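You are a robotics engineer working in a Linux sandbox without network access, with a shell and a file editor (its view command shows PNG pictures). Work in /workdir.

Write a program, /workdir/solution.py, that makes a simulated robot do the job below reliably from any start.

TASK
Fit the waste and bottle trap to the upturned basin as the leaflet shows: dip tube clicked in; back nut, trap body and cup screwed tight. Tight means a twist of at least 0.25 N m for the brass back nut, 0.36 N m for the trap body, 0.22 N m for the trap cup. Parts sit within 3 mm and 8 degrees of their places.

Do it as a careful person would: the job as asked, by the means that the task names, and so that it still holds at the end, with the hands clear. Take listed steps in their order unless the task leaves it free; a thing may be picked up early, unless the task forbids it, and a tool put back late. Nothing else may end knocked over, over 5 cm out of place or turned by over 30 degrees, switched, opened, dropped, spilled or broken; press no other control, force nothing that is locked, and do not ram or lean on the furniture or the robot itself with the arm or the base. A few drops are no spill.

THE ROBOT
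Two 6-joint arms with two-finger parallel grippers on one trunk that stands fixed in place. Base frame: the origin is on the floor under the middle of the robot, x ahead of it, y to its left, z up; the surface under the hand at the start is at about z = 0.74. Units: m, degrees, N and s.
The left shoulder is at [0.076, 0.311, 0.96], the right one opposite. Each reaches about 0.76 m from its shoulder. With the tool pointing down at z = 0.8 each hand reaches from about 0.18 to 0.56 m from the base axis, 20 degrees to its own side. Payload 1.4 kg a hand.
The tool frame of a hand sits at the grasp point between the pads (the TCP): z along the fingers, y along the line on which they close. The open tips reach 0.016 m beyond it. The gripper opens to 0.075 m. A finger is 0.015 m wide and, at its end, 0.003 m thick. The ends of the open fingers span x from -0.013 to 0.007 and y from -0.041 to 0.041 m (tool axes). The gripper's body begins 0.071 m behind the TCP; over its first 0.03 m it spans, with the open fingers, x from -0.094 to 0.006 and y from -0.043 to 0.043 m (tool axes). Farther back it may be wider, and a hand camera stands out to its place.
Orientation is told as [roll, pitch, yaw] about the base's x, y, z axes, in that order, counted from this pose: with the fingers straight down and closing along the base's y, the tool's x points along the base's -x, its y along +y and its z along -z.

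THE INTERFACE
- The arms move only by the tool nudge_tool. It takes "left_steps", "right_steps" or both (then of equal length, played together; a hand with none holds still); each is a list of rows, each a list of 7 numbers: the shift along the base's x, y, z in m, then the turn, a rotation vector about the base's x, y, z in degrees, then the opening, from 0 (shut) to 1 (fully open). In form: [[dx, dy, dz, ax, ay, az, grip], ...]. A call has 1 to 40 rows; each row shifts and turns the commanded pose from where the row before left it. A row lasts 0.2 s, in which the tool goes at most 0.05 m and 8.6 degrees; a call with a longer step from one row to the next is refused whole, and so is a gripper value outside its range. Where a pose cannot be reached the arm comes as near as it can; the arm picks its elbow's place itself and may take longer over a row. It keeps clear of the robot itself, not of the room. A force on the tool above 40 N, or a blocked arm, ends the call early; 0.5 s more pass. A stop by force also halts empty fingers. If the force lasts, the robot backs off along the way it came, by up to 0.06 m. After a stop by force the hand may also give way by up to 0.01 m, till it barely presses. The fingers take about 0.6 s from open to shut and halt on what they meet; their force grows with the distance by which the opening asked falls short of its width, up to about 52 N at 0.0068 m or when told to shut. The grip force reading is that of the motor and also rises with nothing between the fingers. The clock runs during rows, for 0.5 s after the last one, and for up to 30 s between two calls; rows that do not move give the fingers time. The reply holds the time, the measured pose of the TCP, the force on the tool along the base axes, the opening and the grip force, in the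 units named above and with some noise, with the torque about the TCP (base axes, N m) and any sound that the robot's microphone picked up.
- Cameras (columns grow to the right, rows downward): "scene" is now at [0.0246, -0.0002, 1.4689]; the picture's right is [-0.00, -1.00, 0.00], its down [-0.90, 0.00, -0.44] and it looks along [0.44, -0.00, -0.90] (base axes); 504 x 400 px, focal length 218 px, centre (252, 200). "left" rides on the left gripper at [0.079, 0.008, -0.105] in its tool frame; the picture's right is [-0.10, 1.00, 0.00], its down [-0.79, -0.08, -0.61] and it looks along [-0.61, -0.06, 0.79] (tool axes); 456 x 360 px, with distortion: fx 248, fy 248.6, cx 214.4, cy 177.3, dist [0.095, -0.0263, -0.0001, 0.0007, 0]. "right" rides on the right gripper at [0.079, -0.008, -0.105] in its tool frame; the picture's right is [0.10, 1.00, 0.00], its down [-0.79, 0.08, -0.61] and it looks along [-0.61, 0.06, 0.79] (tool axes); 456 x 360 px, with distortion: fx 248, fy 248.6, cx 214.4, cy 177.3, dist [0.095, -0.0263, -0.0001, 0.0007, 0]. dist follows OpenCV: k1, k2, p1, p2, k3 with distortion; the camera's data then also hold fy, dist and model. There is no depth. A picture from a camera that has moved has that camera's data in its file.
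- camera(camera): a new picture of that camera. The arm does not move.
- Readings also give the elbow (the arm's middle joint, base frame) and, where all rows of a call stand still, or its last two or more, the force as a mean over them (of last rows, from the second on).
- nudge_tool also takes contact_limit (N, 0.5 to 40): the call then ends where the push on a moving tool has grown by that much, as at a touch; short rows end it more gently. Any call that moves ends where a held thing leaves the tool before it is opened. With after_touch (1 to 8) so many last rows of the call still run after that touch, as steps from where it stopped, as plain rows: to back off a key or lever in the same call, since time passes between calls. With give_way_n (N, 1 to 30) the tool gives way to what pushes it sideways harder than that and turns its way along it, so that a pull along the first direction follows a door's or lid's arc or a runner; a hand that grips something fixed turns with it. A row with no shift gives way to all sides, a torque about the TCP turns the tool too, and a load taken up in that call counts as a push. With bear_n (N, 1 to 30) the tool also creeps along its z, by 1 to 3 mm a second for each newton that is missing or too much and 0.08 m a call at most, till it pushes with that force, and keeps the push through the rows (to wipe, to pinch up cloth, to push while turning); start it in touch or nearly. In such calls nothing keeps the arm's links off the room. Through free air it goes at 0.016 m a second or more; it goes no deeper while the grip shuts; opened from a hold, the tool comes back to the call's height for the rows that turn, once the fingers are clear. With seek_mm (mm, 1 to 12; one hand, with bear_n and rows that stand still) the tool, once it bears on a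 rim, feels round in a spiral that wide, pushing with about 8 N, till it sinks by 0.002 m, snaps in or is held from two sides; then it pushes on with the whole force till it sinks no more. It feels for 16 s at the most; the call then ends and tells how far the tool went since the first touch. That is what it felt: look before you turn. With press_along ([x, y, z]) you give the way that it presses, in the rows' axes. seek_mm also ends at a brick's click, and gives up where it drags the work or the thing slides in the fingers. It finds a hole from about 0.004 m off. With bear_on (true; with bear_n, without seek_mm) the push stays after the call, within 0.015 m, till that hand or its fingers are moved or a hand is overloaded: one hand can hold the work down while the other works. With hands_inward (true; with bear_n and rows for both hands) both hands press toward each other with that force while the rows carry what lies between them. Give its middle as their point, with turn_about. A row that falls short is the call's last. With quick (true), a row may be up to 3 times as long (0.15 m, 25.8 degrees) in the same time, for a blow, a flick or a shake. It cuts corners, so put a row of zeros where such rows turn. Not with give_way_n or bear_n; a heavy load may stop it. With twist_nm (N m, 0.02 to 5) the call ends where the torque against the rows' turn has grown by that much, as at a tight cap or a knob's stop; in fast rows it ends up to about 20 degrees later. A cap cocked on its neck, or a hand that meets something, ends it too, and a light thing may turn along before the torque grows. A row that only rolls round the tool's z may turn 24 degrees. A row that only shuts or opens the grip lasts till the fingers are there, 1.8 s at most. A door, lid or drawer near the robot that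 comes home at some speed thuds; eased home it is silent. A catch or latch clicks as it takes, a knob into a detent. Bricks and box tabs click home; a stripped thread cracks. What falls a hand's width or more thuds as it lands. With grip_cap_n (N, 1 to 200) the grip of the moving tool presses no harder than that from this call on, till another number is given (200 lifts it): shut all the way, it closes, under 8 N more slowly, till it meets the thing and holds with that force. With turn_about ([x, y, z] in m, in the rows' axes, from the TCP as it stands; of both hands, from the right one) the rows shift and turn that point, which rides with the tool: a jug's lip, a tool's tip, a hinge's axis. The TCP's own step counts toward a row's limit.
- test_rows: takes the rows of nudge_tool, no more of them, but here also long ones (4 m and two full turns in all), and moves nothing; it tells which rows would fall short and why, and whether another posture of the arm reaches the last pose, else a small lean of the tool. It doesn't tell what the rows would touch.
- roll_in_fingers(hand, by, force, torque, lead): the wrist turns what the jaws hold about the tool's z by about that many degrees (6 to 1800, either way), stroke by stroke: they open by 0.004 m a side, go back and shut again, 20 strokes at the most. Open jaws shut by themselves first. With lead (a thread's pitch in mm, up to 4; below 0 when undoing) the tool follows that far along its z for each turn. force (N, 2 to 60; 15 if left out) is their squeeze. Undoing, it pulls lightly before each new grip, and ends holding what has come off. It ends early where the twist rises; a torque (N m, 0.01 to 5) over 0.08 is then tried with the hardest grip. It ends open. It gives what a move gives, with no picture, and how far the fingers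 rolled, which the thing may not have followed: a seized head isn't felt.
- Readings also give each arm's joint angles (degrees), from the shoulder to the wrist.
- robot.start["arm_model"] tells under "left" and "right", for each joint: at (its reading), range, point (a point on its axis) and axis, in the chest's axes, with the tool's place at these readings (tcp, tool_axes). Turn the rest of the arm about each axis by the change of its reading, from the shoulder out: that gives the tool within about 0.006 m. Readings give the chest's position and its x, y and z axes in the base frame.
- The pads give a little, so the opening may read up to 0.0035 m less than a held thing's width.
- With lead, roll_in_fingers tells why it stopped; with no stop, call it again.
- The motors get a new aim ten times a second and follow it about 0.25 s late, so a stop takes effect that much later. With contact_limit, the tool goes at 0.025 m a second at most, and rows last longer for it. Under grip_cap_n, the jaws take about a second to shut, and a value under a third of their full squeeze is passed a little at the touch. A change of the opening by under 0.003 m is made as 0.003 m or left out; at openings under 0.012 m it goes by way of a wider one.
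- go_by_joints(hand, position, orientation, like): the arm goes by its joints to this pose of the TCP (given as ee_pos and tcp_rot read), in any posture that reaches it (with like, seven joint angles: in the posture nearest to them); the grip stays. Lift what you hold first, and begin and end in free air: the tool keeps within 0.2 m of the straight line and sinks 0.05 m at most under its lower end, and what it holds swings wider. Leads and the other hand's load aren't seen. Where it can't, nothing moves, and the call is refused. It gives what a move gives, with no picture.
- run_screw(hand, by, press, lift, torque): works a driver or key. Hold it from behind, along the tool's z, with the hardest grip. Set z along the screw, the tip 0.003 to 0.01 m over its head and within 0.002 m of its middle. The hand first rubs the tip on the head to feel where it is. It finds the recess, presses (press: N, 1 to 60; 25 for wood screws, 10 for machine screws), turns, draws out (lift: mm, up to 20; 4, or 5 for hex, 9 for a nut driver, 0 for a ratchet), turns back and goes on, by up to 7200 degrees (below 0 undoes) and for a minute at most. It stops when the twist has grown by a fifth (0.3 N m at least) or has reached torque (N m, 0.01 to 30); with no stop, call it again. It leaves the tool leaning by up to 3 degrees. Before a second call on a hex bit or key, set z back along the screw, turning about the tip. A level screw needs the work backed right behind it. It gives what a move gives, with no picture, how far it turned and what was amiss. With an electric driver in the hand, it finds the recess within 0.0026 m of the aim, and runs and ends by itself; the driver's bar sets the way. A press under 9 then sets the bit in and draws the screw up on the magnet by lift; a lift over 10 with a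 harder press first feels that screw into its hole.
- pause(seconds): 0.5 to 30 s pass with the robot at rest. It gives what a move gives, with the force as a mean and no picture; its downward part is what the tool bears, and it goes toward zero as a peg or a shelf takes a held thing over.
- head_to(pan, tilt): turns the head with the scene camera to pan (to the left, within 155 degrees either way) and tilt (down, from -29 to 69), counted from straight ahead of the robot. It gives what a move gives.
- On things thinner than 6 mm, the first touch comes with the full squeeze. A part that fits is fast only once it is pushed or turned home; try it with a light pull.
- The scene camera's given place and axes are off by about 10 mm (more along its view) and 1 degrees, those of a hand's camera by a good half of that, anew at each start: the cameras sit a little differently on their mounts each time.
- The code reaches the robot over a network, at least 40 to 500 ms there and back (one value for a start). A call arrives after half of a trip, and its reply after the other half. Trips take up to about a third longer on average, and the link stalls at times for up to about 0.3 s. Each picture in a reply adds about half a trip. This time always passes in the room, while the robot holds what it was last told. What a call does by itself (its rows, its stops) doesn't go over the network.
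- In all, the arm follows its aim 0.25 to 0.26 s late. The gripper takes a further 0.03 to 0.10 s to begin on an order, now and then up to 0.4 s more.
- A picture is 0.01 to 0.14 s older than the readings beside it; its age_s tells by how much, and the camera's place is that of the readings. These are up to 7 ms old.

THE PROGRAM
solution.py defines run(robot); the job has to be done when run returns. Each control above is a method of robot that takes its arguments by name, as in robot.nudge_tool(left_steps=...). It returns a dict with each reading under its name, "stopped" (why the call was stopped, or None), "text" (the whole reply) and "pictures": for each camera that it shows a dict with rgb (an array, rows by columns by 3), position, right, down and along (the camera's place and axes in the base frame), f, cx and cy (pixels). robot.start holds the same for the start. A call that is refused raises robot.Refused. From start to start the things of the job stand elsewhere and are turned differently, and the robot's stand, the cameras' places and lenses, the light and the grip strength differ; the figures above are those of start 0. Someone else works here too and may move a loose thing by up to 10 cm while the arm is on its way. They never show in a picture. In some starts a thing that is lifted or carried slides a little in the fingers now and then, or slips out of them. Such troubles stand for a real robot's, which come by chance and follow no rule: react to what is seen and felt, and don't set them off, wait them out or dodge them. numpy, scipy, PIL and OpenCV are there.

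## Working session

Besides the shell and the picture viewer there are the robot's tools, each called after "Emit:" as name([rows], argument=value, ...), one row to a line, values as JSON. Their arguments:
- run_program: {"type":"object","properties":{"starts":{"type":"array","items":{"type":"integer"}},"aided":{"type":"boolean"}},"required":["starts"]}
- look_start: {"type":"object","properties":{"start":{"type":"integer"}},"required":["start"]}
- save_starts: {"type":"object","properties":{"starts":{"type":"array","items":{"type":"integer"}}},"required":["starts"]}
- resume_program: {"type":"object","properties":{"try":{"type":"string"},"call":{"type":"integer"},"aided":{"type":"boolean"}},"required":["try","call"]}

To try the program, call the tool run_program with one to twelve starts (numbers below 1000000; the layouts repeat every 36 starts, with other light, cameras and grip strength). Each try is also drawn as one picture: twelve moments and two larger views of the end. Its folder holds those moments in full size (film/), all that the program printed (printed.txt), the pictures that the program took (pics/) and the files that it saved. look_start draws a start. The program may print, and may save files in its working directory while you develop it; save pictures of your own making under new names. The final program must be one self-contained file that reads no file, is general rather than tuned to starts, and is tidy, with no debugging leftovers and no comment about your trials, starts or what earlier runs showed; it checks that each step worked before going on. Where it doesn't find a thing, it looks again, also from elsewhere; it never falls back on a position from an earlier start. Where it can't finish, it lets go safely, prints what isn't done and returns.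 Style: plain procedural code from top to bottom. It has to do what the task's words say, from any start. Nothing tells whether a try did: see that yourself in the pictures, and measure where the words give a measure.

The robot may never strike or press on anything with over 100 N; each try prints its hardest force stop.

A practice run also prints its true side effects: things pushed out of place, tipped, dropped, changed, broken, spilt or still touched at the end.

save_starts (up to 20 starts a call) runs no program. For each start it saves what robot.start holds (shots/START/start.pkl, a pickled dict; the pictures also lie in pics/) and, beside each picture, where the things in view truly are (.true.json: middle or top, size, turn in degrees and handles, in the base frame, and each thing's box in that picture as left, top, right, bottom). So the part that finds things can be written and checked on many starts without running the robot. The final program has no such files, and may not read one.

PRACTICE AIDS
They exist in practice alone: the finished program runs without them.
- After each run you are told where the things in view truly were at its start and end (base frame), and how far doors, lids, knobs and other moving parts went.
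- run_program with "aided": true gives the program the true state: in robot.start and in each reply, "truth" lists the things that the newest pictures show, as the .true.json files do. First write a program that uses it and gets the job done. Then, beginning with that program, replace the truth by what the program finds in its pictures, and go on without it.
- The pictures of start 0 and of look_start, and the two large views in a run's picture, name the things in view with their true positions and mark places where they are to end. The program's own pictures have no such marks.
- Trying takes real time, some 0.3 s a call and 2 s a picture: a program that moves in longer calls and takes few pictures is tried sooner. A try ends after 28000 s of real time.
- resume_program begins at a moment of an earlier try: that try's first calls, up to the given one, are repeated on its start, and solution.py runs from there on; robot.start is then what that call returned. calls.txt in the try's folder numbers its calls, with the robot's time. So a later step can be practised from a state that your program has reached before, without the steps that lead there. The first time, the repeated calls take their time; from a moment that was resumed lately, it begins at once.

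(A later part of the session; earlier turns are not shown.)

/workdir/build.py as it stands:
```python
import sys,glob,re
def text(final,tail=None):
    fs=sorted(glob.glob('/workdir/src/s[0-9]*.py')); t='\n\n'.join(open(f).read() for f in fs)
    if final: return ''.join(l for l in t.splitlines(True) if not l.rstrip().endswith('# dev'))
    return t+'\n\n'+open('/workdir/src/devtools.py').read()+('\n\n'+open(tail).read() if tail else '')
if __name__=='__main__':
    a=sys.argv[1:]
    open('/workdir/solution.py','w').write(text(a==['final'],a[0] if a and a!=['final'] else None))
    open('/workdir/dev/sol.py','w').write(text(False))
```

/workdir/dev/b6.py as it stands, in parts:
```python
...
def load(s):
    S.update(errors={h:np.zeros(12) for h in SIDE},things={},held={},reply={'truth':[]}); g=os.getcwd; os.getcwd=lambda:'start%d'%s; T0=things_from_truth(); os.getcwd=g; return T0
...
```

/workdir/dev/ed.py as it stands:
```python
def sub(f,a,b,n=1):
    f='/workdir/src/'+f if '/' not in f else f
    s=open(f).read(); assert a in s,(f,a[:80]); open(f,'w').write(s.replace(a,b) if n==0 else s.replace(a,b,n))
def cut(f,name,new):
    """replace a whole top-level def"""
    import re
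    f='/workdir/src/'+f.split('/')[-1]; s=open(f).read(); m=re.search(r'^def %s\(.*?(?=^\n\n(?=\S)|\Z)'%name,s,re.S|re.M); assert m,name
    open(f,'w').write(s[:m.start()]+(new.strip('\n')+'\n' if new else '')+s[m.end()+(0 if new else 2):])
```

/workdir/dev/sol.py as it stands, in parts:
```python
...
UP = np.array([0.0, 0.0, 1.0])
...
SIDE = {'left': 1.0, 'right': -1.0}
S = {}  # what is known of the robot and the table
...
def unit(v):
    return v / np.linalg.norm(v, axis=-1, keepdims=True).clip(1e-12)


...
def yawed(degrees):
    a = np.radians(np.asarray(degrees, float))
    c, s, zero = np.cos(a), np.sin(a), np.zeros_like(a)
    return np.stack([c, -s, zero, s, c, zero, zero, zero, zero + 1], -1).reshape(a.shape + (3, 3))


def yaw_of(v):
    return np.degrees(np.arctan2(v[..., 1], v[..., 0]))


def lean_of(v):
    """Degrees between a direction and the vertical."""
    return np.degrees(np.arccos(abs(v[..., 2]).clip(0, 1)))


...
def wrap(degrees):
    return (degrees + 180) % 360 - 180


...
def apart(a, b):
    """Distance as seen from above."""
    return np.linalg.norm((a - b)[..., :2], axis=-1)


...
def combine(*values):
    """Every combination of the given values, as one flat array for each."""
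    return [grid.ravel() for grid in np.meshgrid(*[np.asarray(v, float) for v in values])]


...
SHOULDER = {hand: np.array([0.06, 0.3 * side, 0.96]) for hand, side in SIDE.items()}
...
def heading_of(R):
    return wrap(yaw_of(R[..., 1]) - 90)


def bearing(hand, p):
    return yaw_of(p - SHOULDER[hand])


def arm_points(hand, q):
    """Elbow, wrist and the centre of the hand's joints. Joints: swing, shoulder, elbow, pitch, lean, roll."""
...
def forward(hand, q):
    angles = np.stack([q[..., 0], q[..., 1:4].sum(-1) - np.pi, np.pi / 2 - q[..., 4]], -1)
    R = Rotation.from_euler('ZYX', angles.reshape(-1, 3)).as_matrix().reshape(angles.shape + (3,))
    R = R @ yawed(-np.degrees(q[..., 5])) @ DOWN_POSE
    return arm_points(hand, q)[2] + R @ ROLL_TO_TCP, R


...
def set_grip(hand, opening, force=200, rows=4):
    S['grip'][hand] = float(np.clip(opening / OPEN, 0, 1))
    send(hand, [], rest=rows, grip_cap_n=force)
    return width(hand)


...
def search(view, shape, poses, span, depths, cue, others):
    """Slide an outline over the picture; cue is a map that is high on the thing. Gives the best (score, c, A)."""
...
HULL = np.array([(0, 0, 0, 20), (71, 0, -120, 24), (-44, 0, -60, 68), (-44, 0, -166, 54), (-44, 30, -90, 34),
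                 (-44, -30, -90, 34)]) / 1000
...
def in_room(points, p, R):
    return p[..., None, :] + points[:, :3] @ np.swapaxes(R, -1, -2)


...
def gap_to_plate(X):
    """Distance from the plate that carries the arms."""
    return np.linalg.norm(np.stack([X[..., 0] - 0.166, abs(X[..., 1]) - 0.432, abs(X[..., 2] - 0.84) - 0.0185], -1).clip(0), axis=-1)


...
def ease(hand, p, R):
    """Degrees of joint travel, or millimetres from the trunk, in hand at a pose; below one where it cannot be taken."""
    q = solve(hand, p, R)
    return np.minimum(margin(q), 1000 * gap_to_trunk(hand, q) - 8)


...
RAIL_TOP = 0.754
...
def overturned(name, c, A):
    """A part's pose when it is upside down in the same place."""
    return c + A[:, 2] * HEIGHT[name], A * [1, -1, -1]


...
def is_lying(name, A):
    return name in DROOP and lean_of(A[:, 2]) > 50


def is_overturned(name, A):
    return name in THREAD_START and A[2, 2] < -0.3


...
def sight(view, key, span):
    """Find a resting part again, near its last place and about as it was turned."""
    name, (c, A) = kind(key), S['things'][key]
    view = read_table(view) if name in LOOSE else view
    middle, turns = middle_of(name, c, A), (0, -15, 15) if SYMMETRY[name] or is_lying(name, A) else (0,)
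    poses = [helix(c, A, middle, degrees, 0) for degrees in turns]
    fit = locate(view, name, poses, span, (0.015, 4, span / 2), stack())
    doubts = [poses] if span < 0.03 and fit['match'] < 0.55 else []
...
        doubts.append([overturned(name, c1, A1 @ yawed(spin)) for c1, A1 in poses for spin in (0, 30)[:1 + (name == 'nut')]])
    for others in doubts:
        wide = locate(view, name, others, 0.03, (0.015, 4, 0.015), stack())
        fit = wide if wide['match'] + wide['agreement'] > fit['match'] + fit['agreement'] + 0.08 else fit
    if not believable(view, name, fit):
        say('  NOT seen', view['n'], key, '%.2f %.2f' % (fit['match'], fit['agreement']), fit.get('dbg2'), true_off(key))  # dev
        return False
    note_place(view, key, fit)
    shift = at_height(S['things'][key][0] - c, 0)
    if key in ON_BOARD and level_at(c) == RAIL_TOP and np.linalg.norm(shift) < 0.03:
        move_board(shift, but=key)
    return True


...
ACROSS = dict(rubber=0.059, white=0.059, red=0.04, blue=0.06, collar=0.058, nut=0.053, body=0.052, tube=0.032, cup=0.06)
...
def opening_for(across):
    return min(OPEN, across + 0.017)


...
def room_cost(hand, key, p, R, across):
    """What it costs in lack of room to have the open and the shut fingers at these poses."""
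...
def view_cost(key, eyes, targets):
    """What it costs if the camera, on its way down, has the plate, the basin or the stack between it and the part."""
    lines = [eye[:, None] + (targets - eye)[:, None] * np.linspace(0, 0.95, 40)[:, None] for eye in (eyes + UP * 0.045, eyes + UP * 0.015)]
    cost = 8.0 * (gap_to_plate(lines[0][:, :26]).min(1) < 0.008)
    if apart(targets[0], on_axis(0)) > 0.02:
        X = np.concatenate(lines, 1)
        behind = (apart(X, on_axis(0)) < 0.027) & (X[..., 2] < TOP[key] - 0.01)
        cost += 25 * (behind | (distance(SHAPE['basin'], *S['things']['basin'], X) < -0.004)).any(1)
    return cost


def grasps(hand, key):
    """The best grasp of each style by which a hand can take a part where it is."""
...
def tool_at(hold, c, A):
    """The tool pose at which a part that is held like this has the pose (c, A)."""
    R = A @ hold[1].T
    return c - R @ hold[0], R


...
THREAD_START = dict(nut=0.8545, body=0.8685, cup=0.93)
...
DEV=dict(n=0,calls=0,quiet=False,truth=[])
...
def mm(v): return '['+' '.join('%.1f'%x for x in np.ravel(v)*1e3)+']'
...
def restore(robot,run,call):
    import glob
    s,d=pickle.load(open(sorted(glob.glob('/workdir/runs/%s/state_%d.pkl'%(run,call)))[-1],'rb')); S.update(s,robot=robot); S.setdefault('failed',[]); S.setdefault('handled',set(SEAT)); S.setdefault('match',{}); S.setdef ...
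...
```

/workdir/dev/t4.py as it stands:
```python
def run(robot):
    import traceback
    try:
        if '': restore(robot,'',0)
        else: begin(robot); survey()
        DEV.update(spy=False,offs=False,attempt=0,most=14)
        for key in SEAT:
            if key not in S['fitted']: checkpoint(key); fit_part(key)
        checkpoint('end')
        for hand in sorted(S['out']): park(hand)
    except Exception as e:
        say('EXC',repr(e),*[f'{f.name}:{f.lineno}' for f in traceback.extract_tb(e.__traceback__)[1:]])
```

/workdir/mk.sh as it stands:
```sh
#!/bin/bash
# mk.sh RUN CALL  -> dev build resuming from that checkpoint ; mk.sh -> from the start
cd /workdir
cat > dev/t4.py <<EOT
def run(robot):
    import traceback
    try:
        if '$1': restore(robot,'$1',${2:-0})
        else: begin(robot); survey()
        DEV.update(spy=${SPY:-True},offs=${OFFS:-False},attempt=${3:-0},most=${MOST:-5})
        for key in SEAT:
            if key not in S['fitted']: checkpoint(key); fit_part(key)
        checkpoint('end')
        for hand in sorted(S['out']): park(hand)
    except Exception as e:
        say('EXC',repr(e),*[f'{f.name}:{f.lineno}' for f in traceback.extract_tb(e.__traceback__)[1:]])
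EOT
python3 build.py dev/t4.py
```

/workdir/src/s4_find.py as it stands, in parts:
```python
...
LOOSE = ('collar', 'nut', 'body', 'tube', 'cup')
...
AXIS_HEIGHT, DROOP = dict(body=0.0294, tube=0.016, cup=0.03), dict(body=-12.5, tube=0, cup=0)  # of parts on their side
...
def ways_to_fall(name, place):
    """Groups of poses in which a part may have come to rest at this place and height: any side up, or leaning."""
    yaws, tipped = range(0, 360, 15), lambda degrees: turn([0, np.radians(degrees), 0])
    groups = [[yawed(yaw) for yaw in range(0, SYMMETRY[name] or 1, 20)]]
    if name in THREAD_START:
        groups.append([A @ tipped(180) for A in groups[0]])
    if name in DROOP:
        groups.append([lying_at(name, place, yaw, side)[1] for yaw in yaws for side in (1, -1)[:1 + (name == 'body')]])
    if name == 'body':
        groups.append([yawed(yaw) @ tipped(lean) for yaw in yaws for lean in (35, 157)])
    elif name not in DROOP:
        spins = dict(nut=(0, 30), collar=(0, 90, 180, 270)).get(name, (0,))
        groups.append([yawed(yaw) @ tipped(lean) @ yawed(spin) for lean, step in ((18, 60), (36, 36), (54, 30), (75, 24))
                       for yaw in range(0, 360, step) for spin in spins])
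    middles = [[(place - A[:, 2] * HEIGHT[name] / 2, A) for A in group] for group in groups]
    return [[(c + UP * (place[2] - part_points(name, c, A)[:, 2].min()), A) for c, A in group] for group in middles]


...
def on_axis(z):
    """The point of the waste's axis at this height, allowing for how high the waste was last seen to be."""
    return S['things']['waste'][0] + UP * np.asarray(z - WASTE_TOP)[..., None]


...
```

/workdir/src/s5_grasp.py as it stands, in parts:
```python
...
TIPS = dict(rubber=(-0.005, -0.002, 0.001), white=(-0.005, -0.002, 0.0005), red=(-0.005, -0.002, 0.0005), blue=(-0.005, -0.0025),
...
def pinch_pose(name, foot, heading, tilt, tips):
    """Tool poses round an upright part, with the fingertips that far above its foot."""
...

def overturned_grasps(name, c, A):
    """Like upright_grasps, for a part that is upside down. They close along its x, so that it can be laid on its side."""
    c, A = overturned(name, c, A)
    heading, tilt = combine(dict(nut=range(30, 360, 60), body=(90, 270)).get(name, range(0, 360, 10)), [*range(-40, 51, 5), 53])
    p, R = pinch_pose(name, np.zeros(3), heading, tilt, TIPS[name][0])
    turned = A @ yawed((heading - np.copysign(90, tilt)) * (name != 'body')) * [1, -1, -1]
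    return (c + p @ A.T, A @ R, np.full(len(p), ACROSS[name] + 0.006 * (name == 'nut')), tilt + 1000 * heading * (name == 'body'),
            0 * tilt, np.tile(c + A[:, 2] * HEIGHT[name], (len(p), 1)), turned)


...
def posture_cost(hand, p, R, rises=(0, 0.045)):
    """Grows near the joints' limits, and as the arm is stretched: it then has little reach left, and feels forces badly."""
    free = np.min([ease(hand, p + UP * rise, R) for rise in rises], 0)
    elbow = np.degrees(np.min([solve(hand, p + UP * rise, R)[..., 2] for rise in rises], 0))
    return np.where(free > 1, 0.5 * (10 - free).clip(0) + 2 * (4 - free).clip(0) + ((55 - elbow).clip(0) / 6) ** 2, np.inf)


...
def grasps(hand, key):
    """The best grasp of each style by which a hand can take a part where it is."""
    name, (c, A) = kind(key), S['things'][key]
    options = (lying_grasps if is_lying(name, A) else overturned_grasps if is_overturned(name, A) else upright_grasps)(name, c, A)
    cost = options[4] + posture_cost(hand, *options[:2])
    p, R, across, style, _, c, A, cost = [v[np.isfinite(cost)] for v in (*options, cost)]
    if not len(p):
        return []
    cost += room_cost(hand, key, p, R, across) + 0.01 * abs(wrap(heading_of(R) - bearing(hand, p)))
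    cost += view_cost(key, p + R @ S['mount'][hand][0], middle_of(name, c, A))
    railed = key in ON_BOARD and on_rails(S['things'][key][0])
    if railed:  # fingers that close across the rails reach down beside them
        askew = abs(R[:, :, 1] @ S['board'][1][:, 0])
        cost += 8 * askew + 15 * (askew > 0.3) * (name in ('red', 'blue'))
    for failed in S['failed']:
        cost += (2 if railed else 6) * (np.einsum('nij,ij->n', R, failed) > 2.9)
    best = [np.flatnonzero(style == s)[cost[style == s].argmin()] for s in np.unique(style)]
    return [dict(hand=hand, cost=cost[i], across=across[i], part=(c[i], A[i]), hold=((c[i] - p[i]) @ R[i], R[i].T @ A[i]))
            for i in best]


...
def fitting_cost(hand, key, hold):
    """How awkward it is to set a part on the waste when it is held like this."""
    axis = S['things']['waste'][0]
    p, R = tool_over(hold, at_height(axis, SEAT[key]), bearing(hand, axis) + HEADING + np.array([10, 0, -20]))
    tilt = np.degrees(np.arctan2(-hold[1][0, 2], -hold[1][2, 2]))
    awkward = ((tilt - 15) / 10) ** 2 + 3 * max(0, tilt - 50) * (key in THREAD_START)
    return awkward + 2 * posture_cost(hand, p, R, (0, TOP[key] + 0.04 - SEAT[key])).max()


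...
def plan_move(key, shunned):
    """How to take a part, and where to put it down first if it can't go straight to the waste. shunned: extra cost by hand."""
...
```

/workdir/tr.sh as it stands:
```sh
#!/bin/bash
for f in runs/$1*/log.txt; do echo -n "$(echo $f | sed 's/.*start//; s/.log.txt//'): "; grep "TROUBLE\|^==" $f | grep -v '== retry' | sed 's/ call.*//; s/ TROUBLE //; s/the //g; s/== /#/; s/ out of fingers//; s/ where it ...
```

View /workdir/dev/z.png

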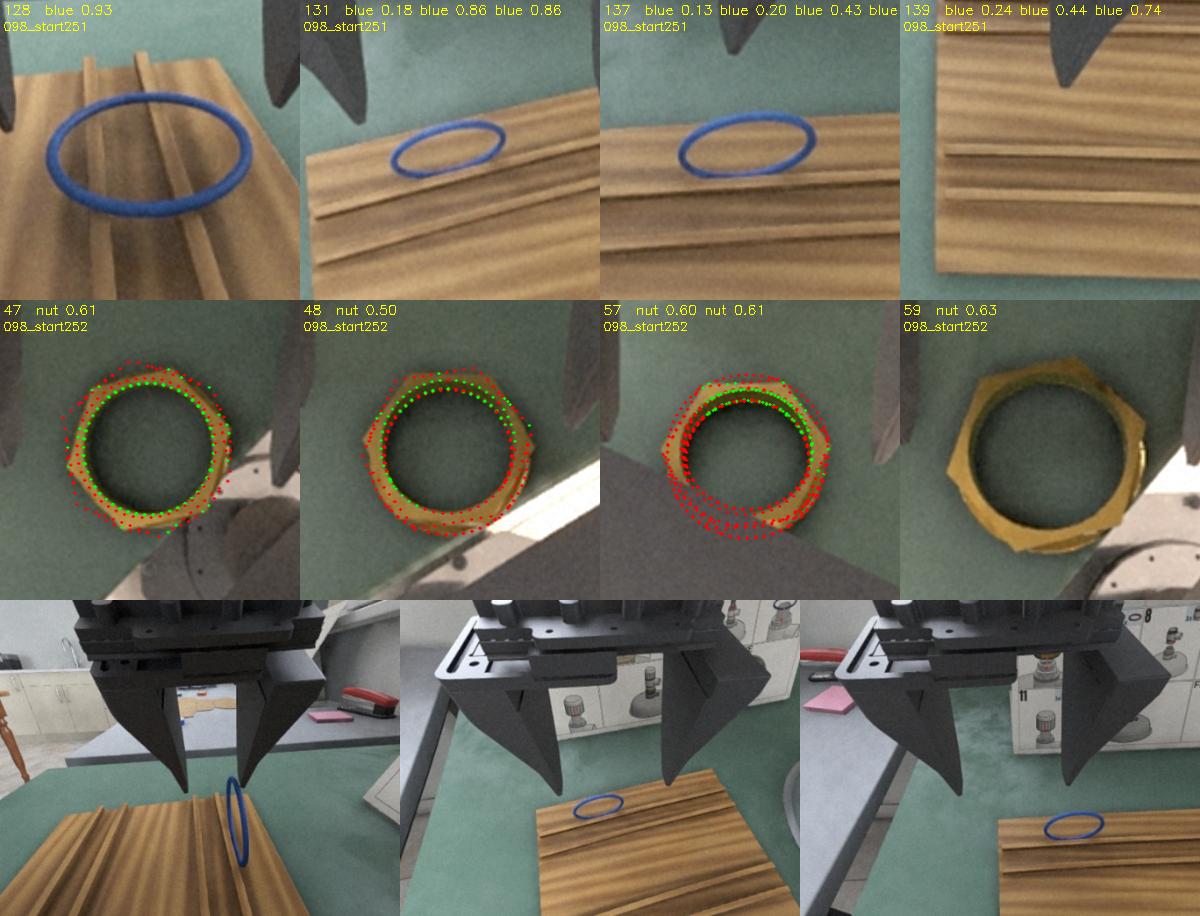

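```bash
cd /workdir; cat dev/e7.py | head -20; cd dev; python3 e7.py 098_start251 blue 131 137 2>&1 | cut -c1-140 | head; cd ..; sed -n '/^def is_leaning(/,/^def colour_fits/p' src/s4_find.py; sed -n '/^def level_at(/,/^def /p' src/s4_find.py; sed -n '/^def gap_to_ground(/,/^def /p' src/s3_room.py
```

```text
from sol import *
import sys,time,glob,sol
R,key=sys.argv[1:3]; key=key.replace('_',' ')
call=max(int(f.split('_')[-1][:-4]) for f in glob.glob('/workdir/runs/%s*/state_*.pkl'%R))
for a in sys.argv[3:]:
    restore(None,R,call); DEV['quiet']='print'
    n=int(a.rstrip('b')); v=load_view(R,n); S.update(mirages=[],sightings=[],visit=0,touched=0,surveyed=True); S['things'].pop(key,None); t=time.time()
    def note_place(view,key,fit):
        S['things'][key]=fit['c'],fit['A']; print('FOUND',n,'%.2f %.2f %d'%(fit['match'],fit['agreement'],fit['seen']),mm(fit['c']),'lean %.0f'%angle_between(fit['A'][:,2],UP),true_off(key))
    sol.note_place=note_place
    if a.endswith('b'): recognise(v,[(key,ways_to_hang(key))],0.025,stack()) or recognise(without_known(v),[(key,g) for g in ways_to_fall(kind(key),on_axis(0.81))],0.09)
    else:
        d=v['axes'][2]; p,Rr=v['p'],v['R']; g=Rr@unit(np.array([-0.37,0,0.93])); place=v['eye']+g*(0.74-v['eye'][2])/g[2]
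        recognise(without_known(v),[(key,g) for g in ways_to_fall(kind(key),at_height(place,level_at(place)))],0.1)
    group 0.18 1.00 [443.9 261.2 765.6] lean 5 True False
    group 0.88 1.00 [453.7 263.7 776.4] lean 48 False False
  nothing 131 at [444.2 258.6 763.0] 0.88 1.00 False
    group 0.17 1.00 [451.9 260.9 759.5] lean 7 True False
    group 0.46 1.00 [455.5 263.7 776.8] lean 40 False False
  nothing 137 at [476.8 332.6 749.0] 0.46 1.00 False
def is_leaning(name, A):
    return 10 < lean_of(A[:, 2]) < (70 if name in DROOP else 91)


def is_perched(name, c, A):
    """Whether a part lies otherwise than flat on the table or the board."""
    return is_leaning(name, A) or apart(c, S['things']['basin'][0]) < 0.115


def is_borne(name, c, A):
    """Whether a part in this pose rests on something, neither sunk into it nor afloat. A leaning ring needs a prop."""
    X, lean = part_points(name, c, A)[:, :3], lean_of(A[:, 2])
    gaps = np.min([distance(SHAPE[kind(key)], *S['things'][key], X) for key in S['things']], 0)
    propped = (gaps[X[:, 2] > X[:, 2].mean()].min() < 0.016 or lean < 30 and level_at(X).max() > TABLE
               or name in LOOSE and (lean > 65 or name in DROOP))
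    reflection = name == 'red' and apart(c, on_axis(0)) < 0.026 and c[2] < WASTE_TOP - 0.014
    return -0.012 < min(gaps.min(), gap_to_ground(X).min()) < 0.016 and (propped or not is_leaning(name, A)) and not reflection


def middle_of(name, c, A):
    return c + A[..., 2] * HEIGHT[name] / 2


def is_lying(name, A):
    return name in DROOP and lean_of(A[:, 2]) > 50


def is_overturned(name, A):
    return name in THREAD_START and A[2, 2] < -0.3


def colour_fits(view, name, fit):
def level_at(place):
    """The height at which a thing rests there: on the table, or on the rails of the board."""
    c, A = S['board']
    return np.where((abs((place - c) @ A)[..., :2] < BOARD).all(-1), RAIL_TOP, TABLE)


def on_rails(c):
def gap_to_ground(X):
    """Distance from the table, the washer board and its rails."""
    c, A = S['board']
    along, across, height = np.moveaxis(abs((X - c) @ A), -1, 0)
    board = np.maximum(np.maximum(along - BOARD[0], across - BOARD[1]), height - 0.006)
    rails = np.maximum(np.maximum(along - BOARD[0], abs(abs(across - ROW) - RAIL) - 0.0028), height - 0.014)
    return np.minimum(X[..., 2] - TABLE, np.minimum(board, rails))


def gap_to_plate(X):
```

```bash
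cd /workdir; python3 - <<'E'
import sys; sys.path.insert(0,'dev')
from ed import *
sub('s4_find.py',"""        groups.append([yawed(yaw) @ tipped(lean) @ yawed(spin) for lean, step in ((18, 60), (36, 36), (54, 30), (75, 24))
                       for yaw in range(0, 360, step) for spin in spins])
""","""        for leans in (((18, 60), (36, 36), (54, 30)), ((72, 24), (90, 24))):  # from one side, two leans may look alike
            groups.append([yawed(yaw) @ tipped(lean) @ yawed(spin) for lean, step in leans
                           for yaw in range(0, 180 if lean == 90 and name != 'nut' else 360, step) for spin in spins])
""")
sub('s4_find.py',"""               or name in LOOSE and (lean > 65 or name in DROOP))""","""               or name in DROOP or lean > 65 and (name in LOOSE or apart(c, on_axis(0)) > 0.12))""")
E
grep -n "^LOOSE" src/*.py; SPY=False MOST=14 ./mk.sh >/dev/null; cd dev; python3 e7.py 098_start251 blue 131 137 139 2>&1 | cut -c1-140 | head -12; cd ..; for r in $(ls -d runs/0[789]*_start{0,36,72,108,144,180,216} 2>/dev/null); do echo $r; sed -n '/== nut/,/screwing/p' $r/log.txt | grep 'plan\|held.*w [45]\|TROUBLE' | cut -c1-80 | grep -B1 -A0 held | head -4; done; sed -n '/^def gap_to_trunk(/,/^def /p' src/s3_room.py; grep -n "^TRUNK" -A4 src/*.py
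```

```text
src/s4_find.py:8:LOOSE = ('collar', 'nut', 'body', 'tube', 'cup')
    group 0.18 1.00 [443.9 261.2 765.6] lean 5 True False
    group 0.88 1.00 [453.7 263.7 776.4] lean 48 False False
    group 0.90 1.00 [451.8 263.5 775.8] lean 90 True False
FOUND 131 0.90 1.00 117 [451.8 263.5 775.8] lean 90 {off 11 -8 -0 y-87/117}
    group 0.17 1.00 [451.9 260.9 759.5] lean 7 True False
    group 0.46 1.00 [455.5 263.7 776.8] lean 40 False False
    group 0.88 1.00 [452.3 262.0 774.8] lean 90 True False
FOUND 137 0.88 1.00 118 [452.3 262.0 774.8] lean 90 {off 11 -10 -1 y-87/-88}
    group 0.15 1.00 [384.4 307.8 752.2] lean 6 True False
    group 0.51 1.00 [425.2 266.7 792.4] lean 39 False False
    group 0.70 1.00 [349.5 333.2 782.2] lean 91 True False
  nothing 139 at [337.0 339.9 768.4] 0.70 1.00 False
runs/072_start0
runs/073_start0
 plan nut right cost 10/8 tilt -15 hd -66 -> [440.0 -300.0] up
  held 63 0.66 [-0.5 -0.5 -0.4] tip 0.9 w 52.0 
  held 64 0.74 [-0.3 0.0 -0.0] tip 1.4 w 52.0 
  held 65 0.51 [0.0 -0.5 0.1] tip 2.9 w 40.5 
runs/084_start0
 plan nut left cost 6/1 tilt -30 hd 113 -> [560.0 280.0] up
  held 54 0.59 [0.2 0.2 -1.1] tip 0.9 w 52.4 
  held 55 0.57 [-1.6 0.0 -0.6] tip 10.4 w 52.2 
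 plan nut left cost 5/5 tilt 10 hd -103
runs/085_start0
runs/088_start0
 plan nut right cost 17/15 tilt -15 hd -66 -> [440.0 -300.0] up
  held 54 0.64 [-0.5 -0.4 -0.8] tip 0.7 w 52.0 
  held 55 0.71 [-0.3 -0.0 -0.1] tip 1.8 w 52.0 
 plan nut right cost 0/0 tilt 20 hd -0
runs/093_start144
runs/096_start144
runs/097_start216
def gap_to_trunk(hand, q):
    """How far the robot, going by its readings, finds the hand from the plate and from its own arm's foot."""
    X = in_room(HULL, *forward(hand, q))
    gap = np.minimum(gap_to_plate(X), apart(X, SHOULDER[hand]) - 0.065) - HULL[:, 3]
    return np.where(-SIDE[hand] * q[..., 0] < np.radians(75), gap.min(-1), 0)


def ease(hand, p, R):
```

```bash
cd /workdir; grep -h "meet the robot" runs/09*/log.txt | sed -E 's/.*\(row [0-9]+: //' | cut -c1-60 | sort | uniq -c | sort -rn | head -3; grep -c "meet the robot" runs/09[378]*/log.txt | grep -v ':0' | sed 's/runs.//; s/.log.txt//' | tr '\n' ' '; ls runs/098_start252 | grep -v '^v[0-9]\|state_' | head; sed -n '171p;185p' runs/098_start252/calls.txt | cut -c1-400; grep -n "test_rows" src/*.py dev/*.py | head -5
```

```text
      5 the arm would meet the robot's body; short by 0.004 m and 2.
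      4 the arm would meet the robot's body; short by 0.009 m and 1.
      3 the arm would meet the robot's body; short by 0.007 m and 1.
097_start216:11 097_start237:7 098_start247:4 098_start252:11 098_start258:4 calls.txt
film
film.png
fits.pkl
log.txt
pics
printed.txt
solution.py
strokes.pkl
171 437.3 s nudge_tool
185 462.7 s nudge_tool
```

```bash
cd /workdir; sed -n '/^def gap_to_plate(/,/^def /p' src/s3_room.py; grep -n "^HULL" -B1 -A5 src/*.py | cut -c1-200; sed -n '/^def hand_points(/,/^def /p' src/s3_room.py; grep -n -B3 "meet the robot" runs/098_start2{47,58}/log.txt | cut -c1-200 | grep 'plan\|c[0-9]' | head -12; sed -n '/^def way_to(/,/^def park/p' src/s3_room.py
```

```text
def gap_to_plate(X):
    """Distance from the plate that carries the arms."""
    return np.linalg.norm(np.stack([X[..., 0] - 0.166, abs(X[..., 1]) - 0.432, abs(X[..., 2] - 0.84) - 0.0185], -1).clip(0), axis=-1)


def gap_to_things(X, skip=()):
src/s3_room.py-9-         + [(-44, 0, -125, 42), (-44, 0, -166, 42), (40, 0, -118, 18), (76, 8, -120, 22), (76, -8, -120, 22)])
src/s3_room.py:10:HULL = np.array([(0, 0, 0, 20), (71, 0, -120, 24), (-44, 0, -60, 68), (-44, 0, -166, 54), (-44, 30, -90, 34),
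src/s3_room.py-11-                 (-44, -30, -90, 34)]) / 1000
src/s3_room.py-12-FOLDED = np.radians([0, -10, 100, 80, 90, 0])
src/s3_room.py-13-BOARD = np.array([0.125, 0.092])  # half its length and width
src/s3_room.py-14-ROW, RAIL = 0.046, 0.011  # a row of washers from the board's middle, a rail from its row's middle
src/s3_room.py-15-
def hand_points(opening):
    """The fingers' points, and balls that fill the gripper and its camera."""
    return np.vstack([finger_points(opening), np.array(BALLS) / 1000])


def part_points(name, c, A):
runs/098_start247/log.txt-55- plan collar right cost 7/5 tilt 30 hd -52
runs/098_start247/log.txt:57:   !! c116 right hand out of reach, approached as far as the arm can: row 5 (row 5: the arm would meet the robot's body; short by 0.005 m and 3.0 degrees)
runs/098_start247/log.txt:59:   !! c119 right hand out of reach, approached as far as the arm can: row 1 (row 1: the arm would meet the robot's body; short by 0.008 m and 1.0 degrees)
runs/098_start247/log.txt:61:   !! c121 right hand out of reach, approached as far as the arm can: row 1 (row 1: the arm would meet the robot's body; short by 0.007 m and 1.0 degrees)
runs/098_start247/log.txt:62:   !! c123 right hand out of reach, approached as far as the arm can: row 1 (row 1: the arm would meet the robot's body; short by 0.009 m and 1.0 degrees)
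runs/098_start258/log.txt-90- plan nut left cost 4/0 tilt 35 hd 1
runs/098_start258/log.txt:92:   !! c201 left hand out of reach, approached as far as the arm can: row 5 (row 5: the arm would meet the robot's body; short by 0.006 m and 5.0 degrees)
runs/098_start258/log.txt:94:   !! c204 left hand out of reach, approached as far as the arm can: row 1 (row 1: the arm would meet the robot's body; short by 0.024 m and 3.0 degrees)
runs/098_start258/log.txt:96:   !! c206 left hand out of reach, approached as far as the arm can: row 1 (row 1: the arm would meet the robot's body; short by 0.014 m and 5.0 degrees)
runs/098_start258/log.txt:97:   !! c208 left hand out of reach, approached as far as the arm can: row 1 (row 1: the arm would meet the robot's body; short by 0.032 m and 4.0 degrees)
def way_to(hand, q1):
    """Postures that lead to q1, with the arm raised or drawn in as far as it takes to clear everything."""
    q0, points, best = joints(hand), load_points(hand), (-np.inf, None)
    for drawn in (0, 0.4, 0.8):
        for raised in np.radians([0, 6, 12, 20, 30, 42, 56]):
            over = [q + drawn * (FOLDED - q) * [0, 1, 1, 1, 0, 0] for q in (q0, q1)]
            corners = [q0, *[np.r_[q[0], max(q[1] - raised, min(q[1], -0.6)), q[2:]] for q in over], q1]
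            legs = [np.linspace(a, b, int(np.degrees(abs(b - a).max()) / 2) + 2) for a, b in zip(corners, corners[1:])]
            qs = np.vstack(legs)
            gaps = np.minimum(*room(hand, qs, points))
            gone = np.degrees(np.r_[0, np.cumsum(abs(np.diff(qs, axis=0)).max(1))])
            need = np.minimum(0.03, np.minimum(gaps[0] + gone * 0.001, gaps[-1] + (gone[-1] - gone) * 0.001) - 0.002)
            short = (gaps - need).clip(None, 0)
            score = short.min() + 0.1 * short.sum() - 0.002 * (gap_to_trunk(hand, qs) < 0.009).sum() - raised * 1e-4 - drawn * 2e-4
            if score > best[0]:
                best = score, np.vstack([np.vstack([leg[3::3], leg[-1:]]) for leg in legs])
            if score > -0.001:
                return best[1]
    say('   way score %.3f' % best[0]) if best[0] < -0.005 else None  # dev
    return best[1]


def travel(hand, q):
    """Swing an arm to a posture, once the other one is out of the way."""
    for other in S['out'] - {hand}:
        park(other)
    S['out'].add(hand)
    for _ in range(2):
        if follow(hand, way_to(hand, q)) or not S['reply']['stopped']:
            S['adrift'].add(hand)
            return
    raise RuntimeError(f'the {hand} arm is held up')


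def move_to(hand, p, R):
    travel(hand, solve(hand, p, R))


def park(hand):
```

```bash
cd /workdir; python3 - <<'E'
import cv2,pickle,numpy as np
ims=[cv2.resize(cv2.imread('runs/098_start252/film/'+sorted(__import__('os').listdir('runs/098_start252/film'))[k]),(600,450)) for k in (5,8)]
cv2.imwrite('dev/z.png',np.hstack(ims))
E
ls runs/098_start252/film
```

```text
00_0s.png
01_30s.png
02_67s.png
03_130s.png
04_183s.png
05_258s.png
06_361s.png
07_508s.png
08_663s.png
09_819s.png
10_964s.png
11_1117s.png
```

View /workdir/dev/z.png

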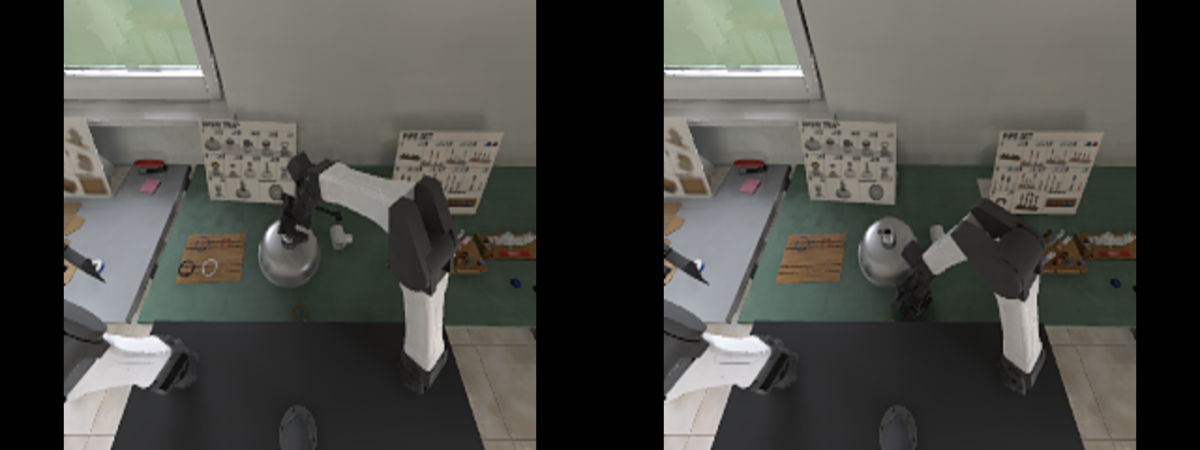

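```bash
cd /workdir/dev; cat > k5.py <<'E'
from sol import *
import re,glob
for f in sorted(glob.glob('/workdir/runs/0[789]*/log.txt')):
    L=open(f).read().split('\n'); run=f.split('/')[-2]
    for i,l in enumerate(L):
        if 'meet the robot' in l and re.match(r'  (NOT )?seen (\d+)',L[i+1]):
            n=int(re.search(r'seen (\d+)',L[i+1])[1]); d=pickle.load(open('/workdir/runs/%s/v%03d.pkl'%(run,n),'rb')); h,q=d['hand'],d['q']
            S.update({k:v for k,v in d['state'].items() if v is not None})
            p,R=forward(h,q); X=in_room(HULL,p,R); e,w,_=arm_points(h,q)
            print(run,n,h[0],'plate',((gap_to_plate(X)-HULL[:,3])*1e3).round().astype(int),'foot %d'%((apart(X,SHOULDER[h])-0.065-HULL[:,3]).min()*1e3),'p',mm(p),'q',np.degrees(q).round().astype(int),'w %d'%(d['width']*1e3),re.search(r'short by (.*?)\)|$',l)[0][9:30])
E
python3 k5.py | cut -c1-190 | tail -32
```

```text
072_start0 58 l plate [25 87 12 86 33 81] foot 177 p [211.2 -18.4 830.7] q [ -47   18  131   18  113 -101] w 69 0.026 m and 4.0 degre
072_start0 59 l plate [24 84 11 82 31 78] foot 175 p [210.3 -17.8 828.0] q [ -48   18  132   17  113 -102] w 69 0.012 m and 4.0 degre
072_start4 100 r plate [ 87  71  83 148 124 129] foot 1 p [267.2 -354.4 893.9] q [-11 -35 153  28  93  -9] w 68 0.004 m and 5.0 degre
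072_start4 103 r plate [66  7 18 66 78 31] foot 51 p [249.4 -308.2 801.5] q [ 15  -7 158  22 124  78] w 68 0.006 m and 6.0 degre
072_start4 104 r plate [65 11 23 77 85 41] foot 49 p [251.0 -324.6 814.2] q [ 10 -11 157  23 124  72] w 68 0.005 m and 0.0 degre
072_start4 105 r plate [67 11 23 78 86 41] foot 49 p [252.2 -324.5 814.2] q [ 10 -11 157  23 124  72] w 68 0.005 m and 8.0 degre
072_start4 107 r plate [65  7 18 68 79 32] foot 51 p [248.0 -323.0 800.3] q [ 10  -7 158  20 123  72] w 68 0.002 m and 7.0 degre
073_start6 68 l plate [76  2 40 87 95 62] foot 409 p [262.1 -290.4 835.7] q [-73  60  54  24  79 -17] w 70 0.005 m and 7.0 degre
084_start0 48 r plate [26 64 13 82 78 32] foot 178 p [209.6 -2.2 807.1] q [ 47  22 127  27  72  99] w 70 0.007 m and 0.0 degre
084_start0 51 r plate [35 58 10 82 28 76] foot 282 p [219.5 93.2 807.1] q [67 62 52 74 90  6] w 70 0.003 m and 7.0 degre
084_start31 27 r plate [75  9 35 82 93 51] foot 51 p [260.2 -371.0 807.7] q [ -8  -9 158  11 115  44] w 74 0.002 m and 4.0 degre
084_start31 31 r plate [78  9 38 82 96 53] foot 51 p [263.2 -374.1 806.9] q [ -8  -8 158  10 116  42] w 74 0.002 m and 6.0 degre
084_start4 76 r plate [75 10 28 73 87 41] foot 52 p [259.6 -323.4 807.0] q [  9  -9 159  17 123  68] w 69 0.003 m and 3.0 degre
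090_start42 54 l plate [79  3 43 89 98 66] foot 409 p [265.1 -288.2 837.6] q [-73  60  54  25  79 -18] w 70 0.003 m and 4.0 degre
097_start216 211 r plate [24 62 11 84 32 76] foot 209 p [208.4 1.0 809.5] q [61 46 84 64 88 12] w 75 0.001 m and 6.0 degre
097_start216 214 r plate [23 77 15 80 83 35] foot 178 p [207.3 3.6 809.9] q [ 42  27 129  21  57  96] w 70 0.007 m and 1.0 degre
097_start216 247 r plate [23 80 15 81 83 34] foot 183 p [207.9 10.4 811.7] q [ 43  27 128  20  56  98] w 75 0.007 m and 1.0 degre
097_start216 258 r plate [29 59  9 84 75 29] foot 185 p [213.8 5.0 810.0] q [ 52  21 124  31  81 108] w 75 0.006 m and 1.0 degre
097_start216 264 r plate [25 58 10 86 33 75] foot 205 p [209.7 7.8 810.5] q [62 42 89 58 89 14] w 75 0.0 m and 4.0 degrees
097_start237 54 r plate [80  7 28 64 85 38] foot 65 p [265.3 -266.1 806.5] q [ 29  -2 154  24 129  89] w 69 0.004 m and 7.0 degre
098_start247 34 r plate [75  3 36 82 92 53] foot 45 p [260.2 -351.4 812.2] q [ -2 -12 159  13 115  44] w 75 0.005 m and 3.0 degre
098_start252 47 r plate [25 72 18 82 85 39] foot 172 p [208.2 -8.2 805.1] q [ 40  27 129  22  57  91] w 69 0.006 m and 1.0 degre
098_start252 49 r plate [21 76 16 81 83 37] foot 177 p [206.0 0.6 810.9] q [ 41  27 129  21  56  92] w 69 0.009 m and 1.0 degre
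098_start252 95 r plate [15 61 14 89 73 42] foot 218 p [198.7 30.2 808.3] q [ 53  31 112  38  74  86] w 69 0.009 m and 1.0 degre
098_start252 98 r plate [14 63 14 91 74 43] foot 221 p [198.6 32.8 810.4] q [ 53  31 111  39  74  86] w 69 0.008 m and 0.0 degre
098_start252 102 r plate [15 62 14 90 74 42] foot 218 p [199.0 30.5 809.8] q [ 53  30 112  38  74  87] w 69 0.009 m and 1.0 degre
098_start258 55 l plate [ 79   6  45  93 100  69] foot 406 p [265.2 -285.7 843.0] q [-73  59  56  24  78 -18] w 70 0.006 m and 5.0 degre
```

```bash
cd /workdir; sed -n '/^def close_on(/,/^def doubt/p' src/s6_handle.py; cat mk.sh; cat dev/t6.py | head -20; grep -n "^ACROSS\|^TIPS\|^PINCH" -A1 src/s5_grasp.py | cut -c1-200
```

```text
def close_on(hand, key, across, least=0.0):
    """Shut the fingers on a part, and note how it is held."""
    name, (p, R) = kind(key), pose(hand)
    opening = max(squeeze_for(name), least) if name in SQUEEZED else 0
    if name == 'blue':  # only a slow grip stops exactly, and the fingers must still pass the tube
        set_grip(hand, opening + 0.009)
        set_grip(hand, opening, 4, 7)
    reached = squeeze(hand, opening, FORCE[name]) if opening else set_grip(hand, 0, FORCE[name], 6)
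    if min(abs(reached - across), abs(reached - (opening or across))) > 0.0045:
        say('  bad width', width(hand))  # dev
        set_grip(hand, opening_for(across))
        return False
    c, A = S['things'].pop(key)
    S['trail'][key] = [c, c]
    if name in SQUEEZED:
        A = A @ yawed(yaw_of(A.T @ R[:, 1]) - 90)
    S['held'][hand], S['across'] = (key, (c - p) @ R, R.T @ A), across
    return True


def let_go(hand, rise):
    key = S['held'][hand][0]
    S['things'][key] = held_pose(hand)
    del S['held'][hand]
    set_grip(hand, opening_for(S['across']))
    S['adrift'].add(hand)
    S['touched'] += 1
    if rise:
        lift(hand, rise)


def reach_down(key, grasp):
    """How far the open fingers reach below the top of a part that they are about to grasp."""
    fingers = in_room(finger_points(opening_for(grasp['across'])), *tool_at(grasp['hold'], *S['things'][key]))
    return part_points(kind(key), *S['things'][key])[:, 2].max() - fingers[:, 2].min()


def doubt(key):
#!/bin/bash
# mk.sh RUN CALL  -> dev build resuming from that checkpoint ; mk.sh -> from the start
cd /workdir
cat > dev/t4.py <<EOT
def run(robot):
    import traceback
    try:
        if '$1': restore(robot,'$1',${2:-0})
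        else: begin(robot); survey()
        DEV.update(spy=${SPY:-True},offs=${OFFS:-False},attempt=${3:-0},most=${MOST:-5})
        for key in SEAT:
            if key not in S['fitted']: checkpoint(key); fit_part(key)
        checkpoint('end')
        for hand in sorted(S['out']): park(hand)
    except Exception as e:
        say('EXC',repr(e),*[f'{f.name}:{f.lineno}' for f in traceback.extract_tb(e.__traceback__)[1:]])
EOT
python3 build.py dev/t4.py
def run(robot):
    import traceback
    try:
        begin(robot); survey(); DEV.update(most=2); fit_part('first rubber'); say('smoke ok')
    except Exception as e: say('EXC',where(e))
3:ACROSS = dict(rubber=0.059, white=0.059, red=0.04, blue=0.06, collar=0.058, nut=0.053, body=0.052, tube=0.032, cup=0.06)
4-SQUEEZED = dict(rubber=0.046, red=0.024, blue=0.0361)  # soft rings are held by pressing them oval
--
8:PINCH = dict(rubber=0.003, white=0.0015, red=0.0015, blue=0.002, collar=0.012, nut=0.0075, body=0.066, tube=0.066, cup=0.028)
9:TIPS = dict(rubber=(-0.005, -0.002, 0.001), white=(-0.005, -0.002, 0.0005), red=(-0.005, -0.002, 0.0005), blue=(-0.005, -0.0025),
10-            collar=(0.005,), nut=(0.003, 0.0055), body=(0.0607,), tube=(0.058,), cup=(0.018, 0.025))
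```

```bash
cd /workdir; python3 - <<'E'
import sys; sys.path.insert(0,'dev')
from ed import *
sub('s6_handle.py',"""        set_grip(hand, opening_for(across))
        return False
""","""        if name == 'nut' and is_overturned(name, S['things'][key][1]) and abs(reached - ACROSS[name]) < 0.002:
            S['things'][key] = overturned(name, *S['things'][key])  # these were its flats, so its flange is down after all
        set_grip(hand, opening_for(across))
        return False
""")
sub('s4_find.py',"""    if name in THREAD_START and key in S['handled'] and S['trail'][key] and not is_lying(name, A) and min(fit['match'], fit['agreement'] - 0.35) < 0.55:
""","""    may_have_tumbled = name in THREAD_START and key in S['handled'] and not is_lying(name, A)
    if may_have_tumbled and lean_of(unit(middle - view['eye'])) > 15 and min(fit['match'], fit['agreement'] - 0.35) < 0.55:
""")
sub('s5_grasp.py',"""    cost = 8.0 * (gap_to_plate(lines[0][:, :26]).min(1) < 0.008)
""","""    cost = 8.0 * (gap_to_plate(lines[0][:, :26]).min(1) < 0.008)
    cost += 10 * (key == 'nut') * (lean_of(unit(targets - eyes)) < 15)  # from straight above, its flats hardly show
""")
sub('s3_room.py',"(71, 0, -120, 24), (-44, 0, -60, 68)","(71, 0, -120, 27), (-44, 0, -60, 70)")
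E
grep -n -A2 "^def lean_of\|^def unit" src/*.py | cut -c1-150; SPY=False MOST=14 ./mk.sh >/dev/null; cd dev; cat > k6.py <<'E'
from sol import *
restore(None,'098_start252',168); DEV['quiet']='print'; S.update(failed=[])
c,A=S['things']['nut']; print(mm(c),yaw_of(A[:,0]))
for dx in (0,-0.003,0.002):
  S['things']['nut']=np.array([0.207+dx,-0.006,0.74]),yawed(28)
  for h in SIDE:
    for g in sorted(grasps(h,'nut'),key=lambda g:g['cost'])[:4]:
        p,R=tool_at(g['hold'],*g['part']); print(dx,h,'%.1f tilt %.0f hd %.0f'%(g['cost'],lean_of(R[:,2])*np.sign(-R[2,0]),wrap(heading_of(R)-bearing(h,p))),'ease %.0f %.0f'%(ease(h,p,R),ease(h,p+UP*.045,R)),'room %.0f'%room_cost(h,'nut',p[None],R[None],np.array([g['across']]))[0])
E
python3 k6.py
```

```text
src/s1_arm.py:16:def unit(v):
src/s1_arm.py-17-    return v / np.linalg.norm(v, axis=-1, keepdims=True).clip(1e-12)
src/s1_arm.py-18-
--
src/s1_arm.py:39:def lean_of(v):
src/s1_arm.py-40-    """Degrees between a direction and the vertical."""
src/s1_arm.py-41-    return np.degrees(np.arccos(abs(v[..., 2]).clip(0, 1)))
[207.9 -12.6 743.4] 38.90256054926213
0 left 1059.7 tilt -30 hd 122 ease 6 2 room 1036
0 left 1061.5 tilt -30 hd 122 ease 7 2 room 1043
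0 left 1079.4 tilt -35 hd 122 ease 10 3 room 1060
0 left 1079.6 tilt -35 hd 122 ease 11 4 room 1065
0 right 21.0 tilt -40 hd -125 ease 13 1 room 0
0 right 24.9 tilt -40 hd -125 ease 12 1 room 0
0 right 33.3 tilt -15 hd -65 ease 2 19 room 21
0 right 38.4 tilt -17 hd -65 ease 4 19 room 31
-0.003 left 1077.0 tilt -40 hd 122 ease 11 2 room 1054
-0.003 left 1078.9 tilt -40 hd 122 ease 12 2 room 1059
-0.003 left 1083.5 tilt -20 hd 64 ease 2 6 room 1056
-0.003 left 1177.1 tilt -25 hd 64 ease 5 7 room 1145
-0.003 right 33.0 tilt -15 hd -66 ease 2 16 room 20
-0.003 right 38.2 tilt -17 hd -66 ease 4 16 room 29
-0.003 right 1061.9 tilt -17 hd -66 ease 1 18 room 1051
-0.003 right 1078.3 tilt -20 hd -67 ease 5 7 room 1056
0.002 left 55.3 tilt -25 hd 122 ease 4 2 room 31
0.002 left 1056.1 tilt -25 hd 122 ease 5 2 room 1037
0.002 left 1075.0 tilt -30 hd 121 ease 9 4 room 1061
0.002 left 1075.1 tilt -30 hd 121 ease 8 4 room 1056
0.002 right 16.0 tilt -40 hd -124 ease 15 3 room 0
0.002 right 18.7 tilt -35 hd -124 ease 11 2 room 0
0.002 right 19.9 tilt -40 hd -124 ease 14 3 room 0
0.002 right 23.1 tilt -35 hd -124 ease 10 2 room 0
```

```bash
cd /workdir; sed -n '/^def put_down(/,/^def take/p' src/s6_handle.py; sed -n '/^def sits_firmly(/,/^def /p' src/*.py | head -12; grep -n "nut=" src/s2_vision.py | head -2 | cut -c1-220
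```

```text
def put_down(hand, c, A):
    key = S['held'][hand][0]
    p, R = tool_at(S['held'][hand][1:], c, A)
    move_to(hand, p + UP * 0.045, R)
    check_held(hand)
    p, R = tool_at(S['held'][hand][1:], c, A)
    come_to(hand, p + UP * 0.004, R, c, 0, 0.6 * stroke(hand, p + UP * 0.016, R, c), 0.0025)
    spiral(hand, 0, 0.0055)
    let_go(hand, 0.05)
    S['things'][key] = laid_flat(kind(key), *S['things'][key])


def put_down_askew(hand):
    """A part that is held too far askew to be laid flat is let go when its lowest point is at the table."""
    (key, c, _), points = S['held'][hand], load_points(hand)
    spots, cost = free_spots(key)
    R = tilted(bearing(hand, spots), 15)
    p = spots - at_height(R @ c, 0) + UP * (0.003 - (points[:, :3] @ R[0, 2]).min())
    best = (cost + posture_cost(hand, p, R) + 20 * abs(apart(spots, SHOULDER[hand]) - 0.38)).argmin()
    move_to(hand, p[best] + UP * 0.045, R[best])
    stroke(hand, p[best], R[best], spots[best])
    let_go(hand, 0.05)
    S['trail'][key].append(S['things'].pop(key)[0])


def set_aside(hand):
    """Put what a hand holds down on a free spot."""
    key, c, A = S['held'][hand]
    if kind(key) in ('tube', 'cup'):
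        A = A @ yawed(yaw_of(-A[2]) - 90)
    S['held'][hand], S['things'][key] = (key, c, A), (held_pose(hand)[0], np.eye(3))
    cost, _, *place = plan_shift(key, [dict(hand=hand, cost=0, across=S['across'], hold=(c, A))])
    del S['things'][key]
    say('  aside %.0f' % cost)  # dev
    if cost < 150:
        put_down(hand, *place)
    else:
        put_down_askew(hand)


def sits_firmly(hand):
    """Whether a part is still deep and straight enough in the fingers to be fitted."""
    key, c, A = S['held'][hand]
    height, tips = HEIGHT[kind(key)], ((finger_points(width(hand))[:, :3] - c) @ A[:, 2]).min()
    return height - tips > min(0.005, height / 2) and fitting_cost(hand, key, (c, A)) < 100


def take(key):
def sits_firmly(hand):
    """Whether a part is still deep and straight enough in the fingers to be fitted."""
    key, c, A = S['held'][hand]
    height, tips = HEIGHT[kind(key)], ((finger_points(width(hand))[:, :3] - c) @ A[:, 2]).min()
    return height - tips > min(0.005, height / 2) and fitting_cost(hand, key, (c, A)) < 100


def take(key):
26:    nut=[solid(ring(23.7, 29.5, 0, 1.8)), solid(ring(23.7, 26.5, 1, 11), hexagon=True)],
278:    cues = dict(blue=view['cool'] - view['warm'], rubber=-view['light'], red=view['warm'], nut=view['warm'] - view['cool'])
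```

```bash
cd /workdir; python3 - <<'E'
import sys; sys.path.insert(0,'dev')
from ed import *
sub('s5_grasp.py',"""def overturned_grasps(name, c, A):""",'''def wall_grasps(c, A):
    """Like upright_grasps, with one finger in the nut's bore: good enough to get it out of a tight spot."""
    heading, tilt, side = combine(range(0, 360, 15), range(-30, 31, 10), (1, -1))
    p, R = pinch_pose('nut', 0.025 * side[:, None] * yawed(heading)[..., 1], heading, tilt, TIPS['nut'][0])
    return (c + p @ A.T, A @ R, np.full(len(p), 0.006), 5000 + tilt + side, 12 + abs(tilt) / 20,
            np.tile(c, (len(p), 1)), np.tile(A, (len(p), 1, 1)))


def overturned_grasps(name, c, A):''')
sub('s5_grasp.py',"""    cost = options[4] + posture_cost(hand, *options[:2])
""","""    if name == 'nut' and A[2, 2] > 0.99 and c[2] < RAIL_TOP:
        options = [np.concatenate(v) for v in zip(options, wall_grasps(c, A))]
    cost = options[4] + posture_cost(hand, *options[:2])
""")
sub('s5_grasp.py',"""3 * max(0, tilt - 50) * (key in THREAD_START)
""","""3 * max(0, tilt - 50) * (key in THREAD_START) + 200 * (abs(hold[0][1]) > 0.018)
""")
E
SPY=False MOST=14 ./mk.sh >/dev/null; cd dev; cat >> k6.py <<'E'
import time; t=time.time(); plan_move('nut',dict(left=0,right=0)); print(time.time()-t)
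E
python3 k6.py | tail -12; cd ..; MOST=4 SPY=False ./mk.sh 098_start252 168; sed -i "s/            if key not in S\['fitted'\]: checkpoint(key); fit_part(key)/            if key=='nut': S.update(misses=0,failed=[],higher=0.0,mirages=[]); take(key); checkpoint('got'); return/" dev/t4.py; python3 build.py dev/t4.py
```

```text
-0.003 right 28.1 tilt -20 hd -96 ease 2 3 room 6
-0.003 right 28.1 tilt -20 hd -123 ease 9 9 room 3
0.002 left 12.7 tilt -10 hd -2 ease 10 10 room 0
0.002 left 16.5 tilt -20 hd -2 ease 16 14 room 3
0.002 left 22.3 tilt -10 hd 120 ease 11 11 room 9
0.002 left 27.3 tilt 0 hd -2 ease 2 5 room 8
0.002 right 15.8 tilt -10 hd -123 ease 6 6 room 0
0.002 right 16.0 tilt -40 hd -124 ease 15 3 room 0
0.002 right 18.7 tilt -35 hd -124 ease 11 2 room 0
0.002 right 19.9 tilt -40 hd -124 ease 14 3 room 0
 plan nut left cost 16/13 tilt -10 hd 2 -> [260.0 -100.0] up
0.1365525722503662
```

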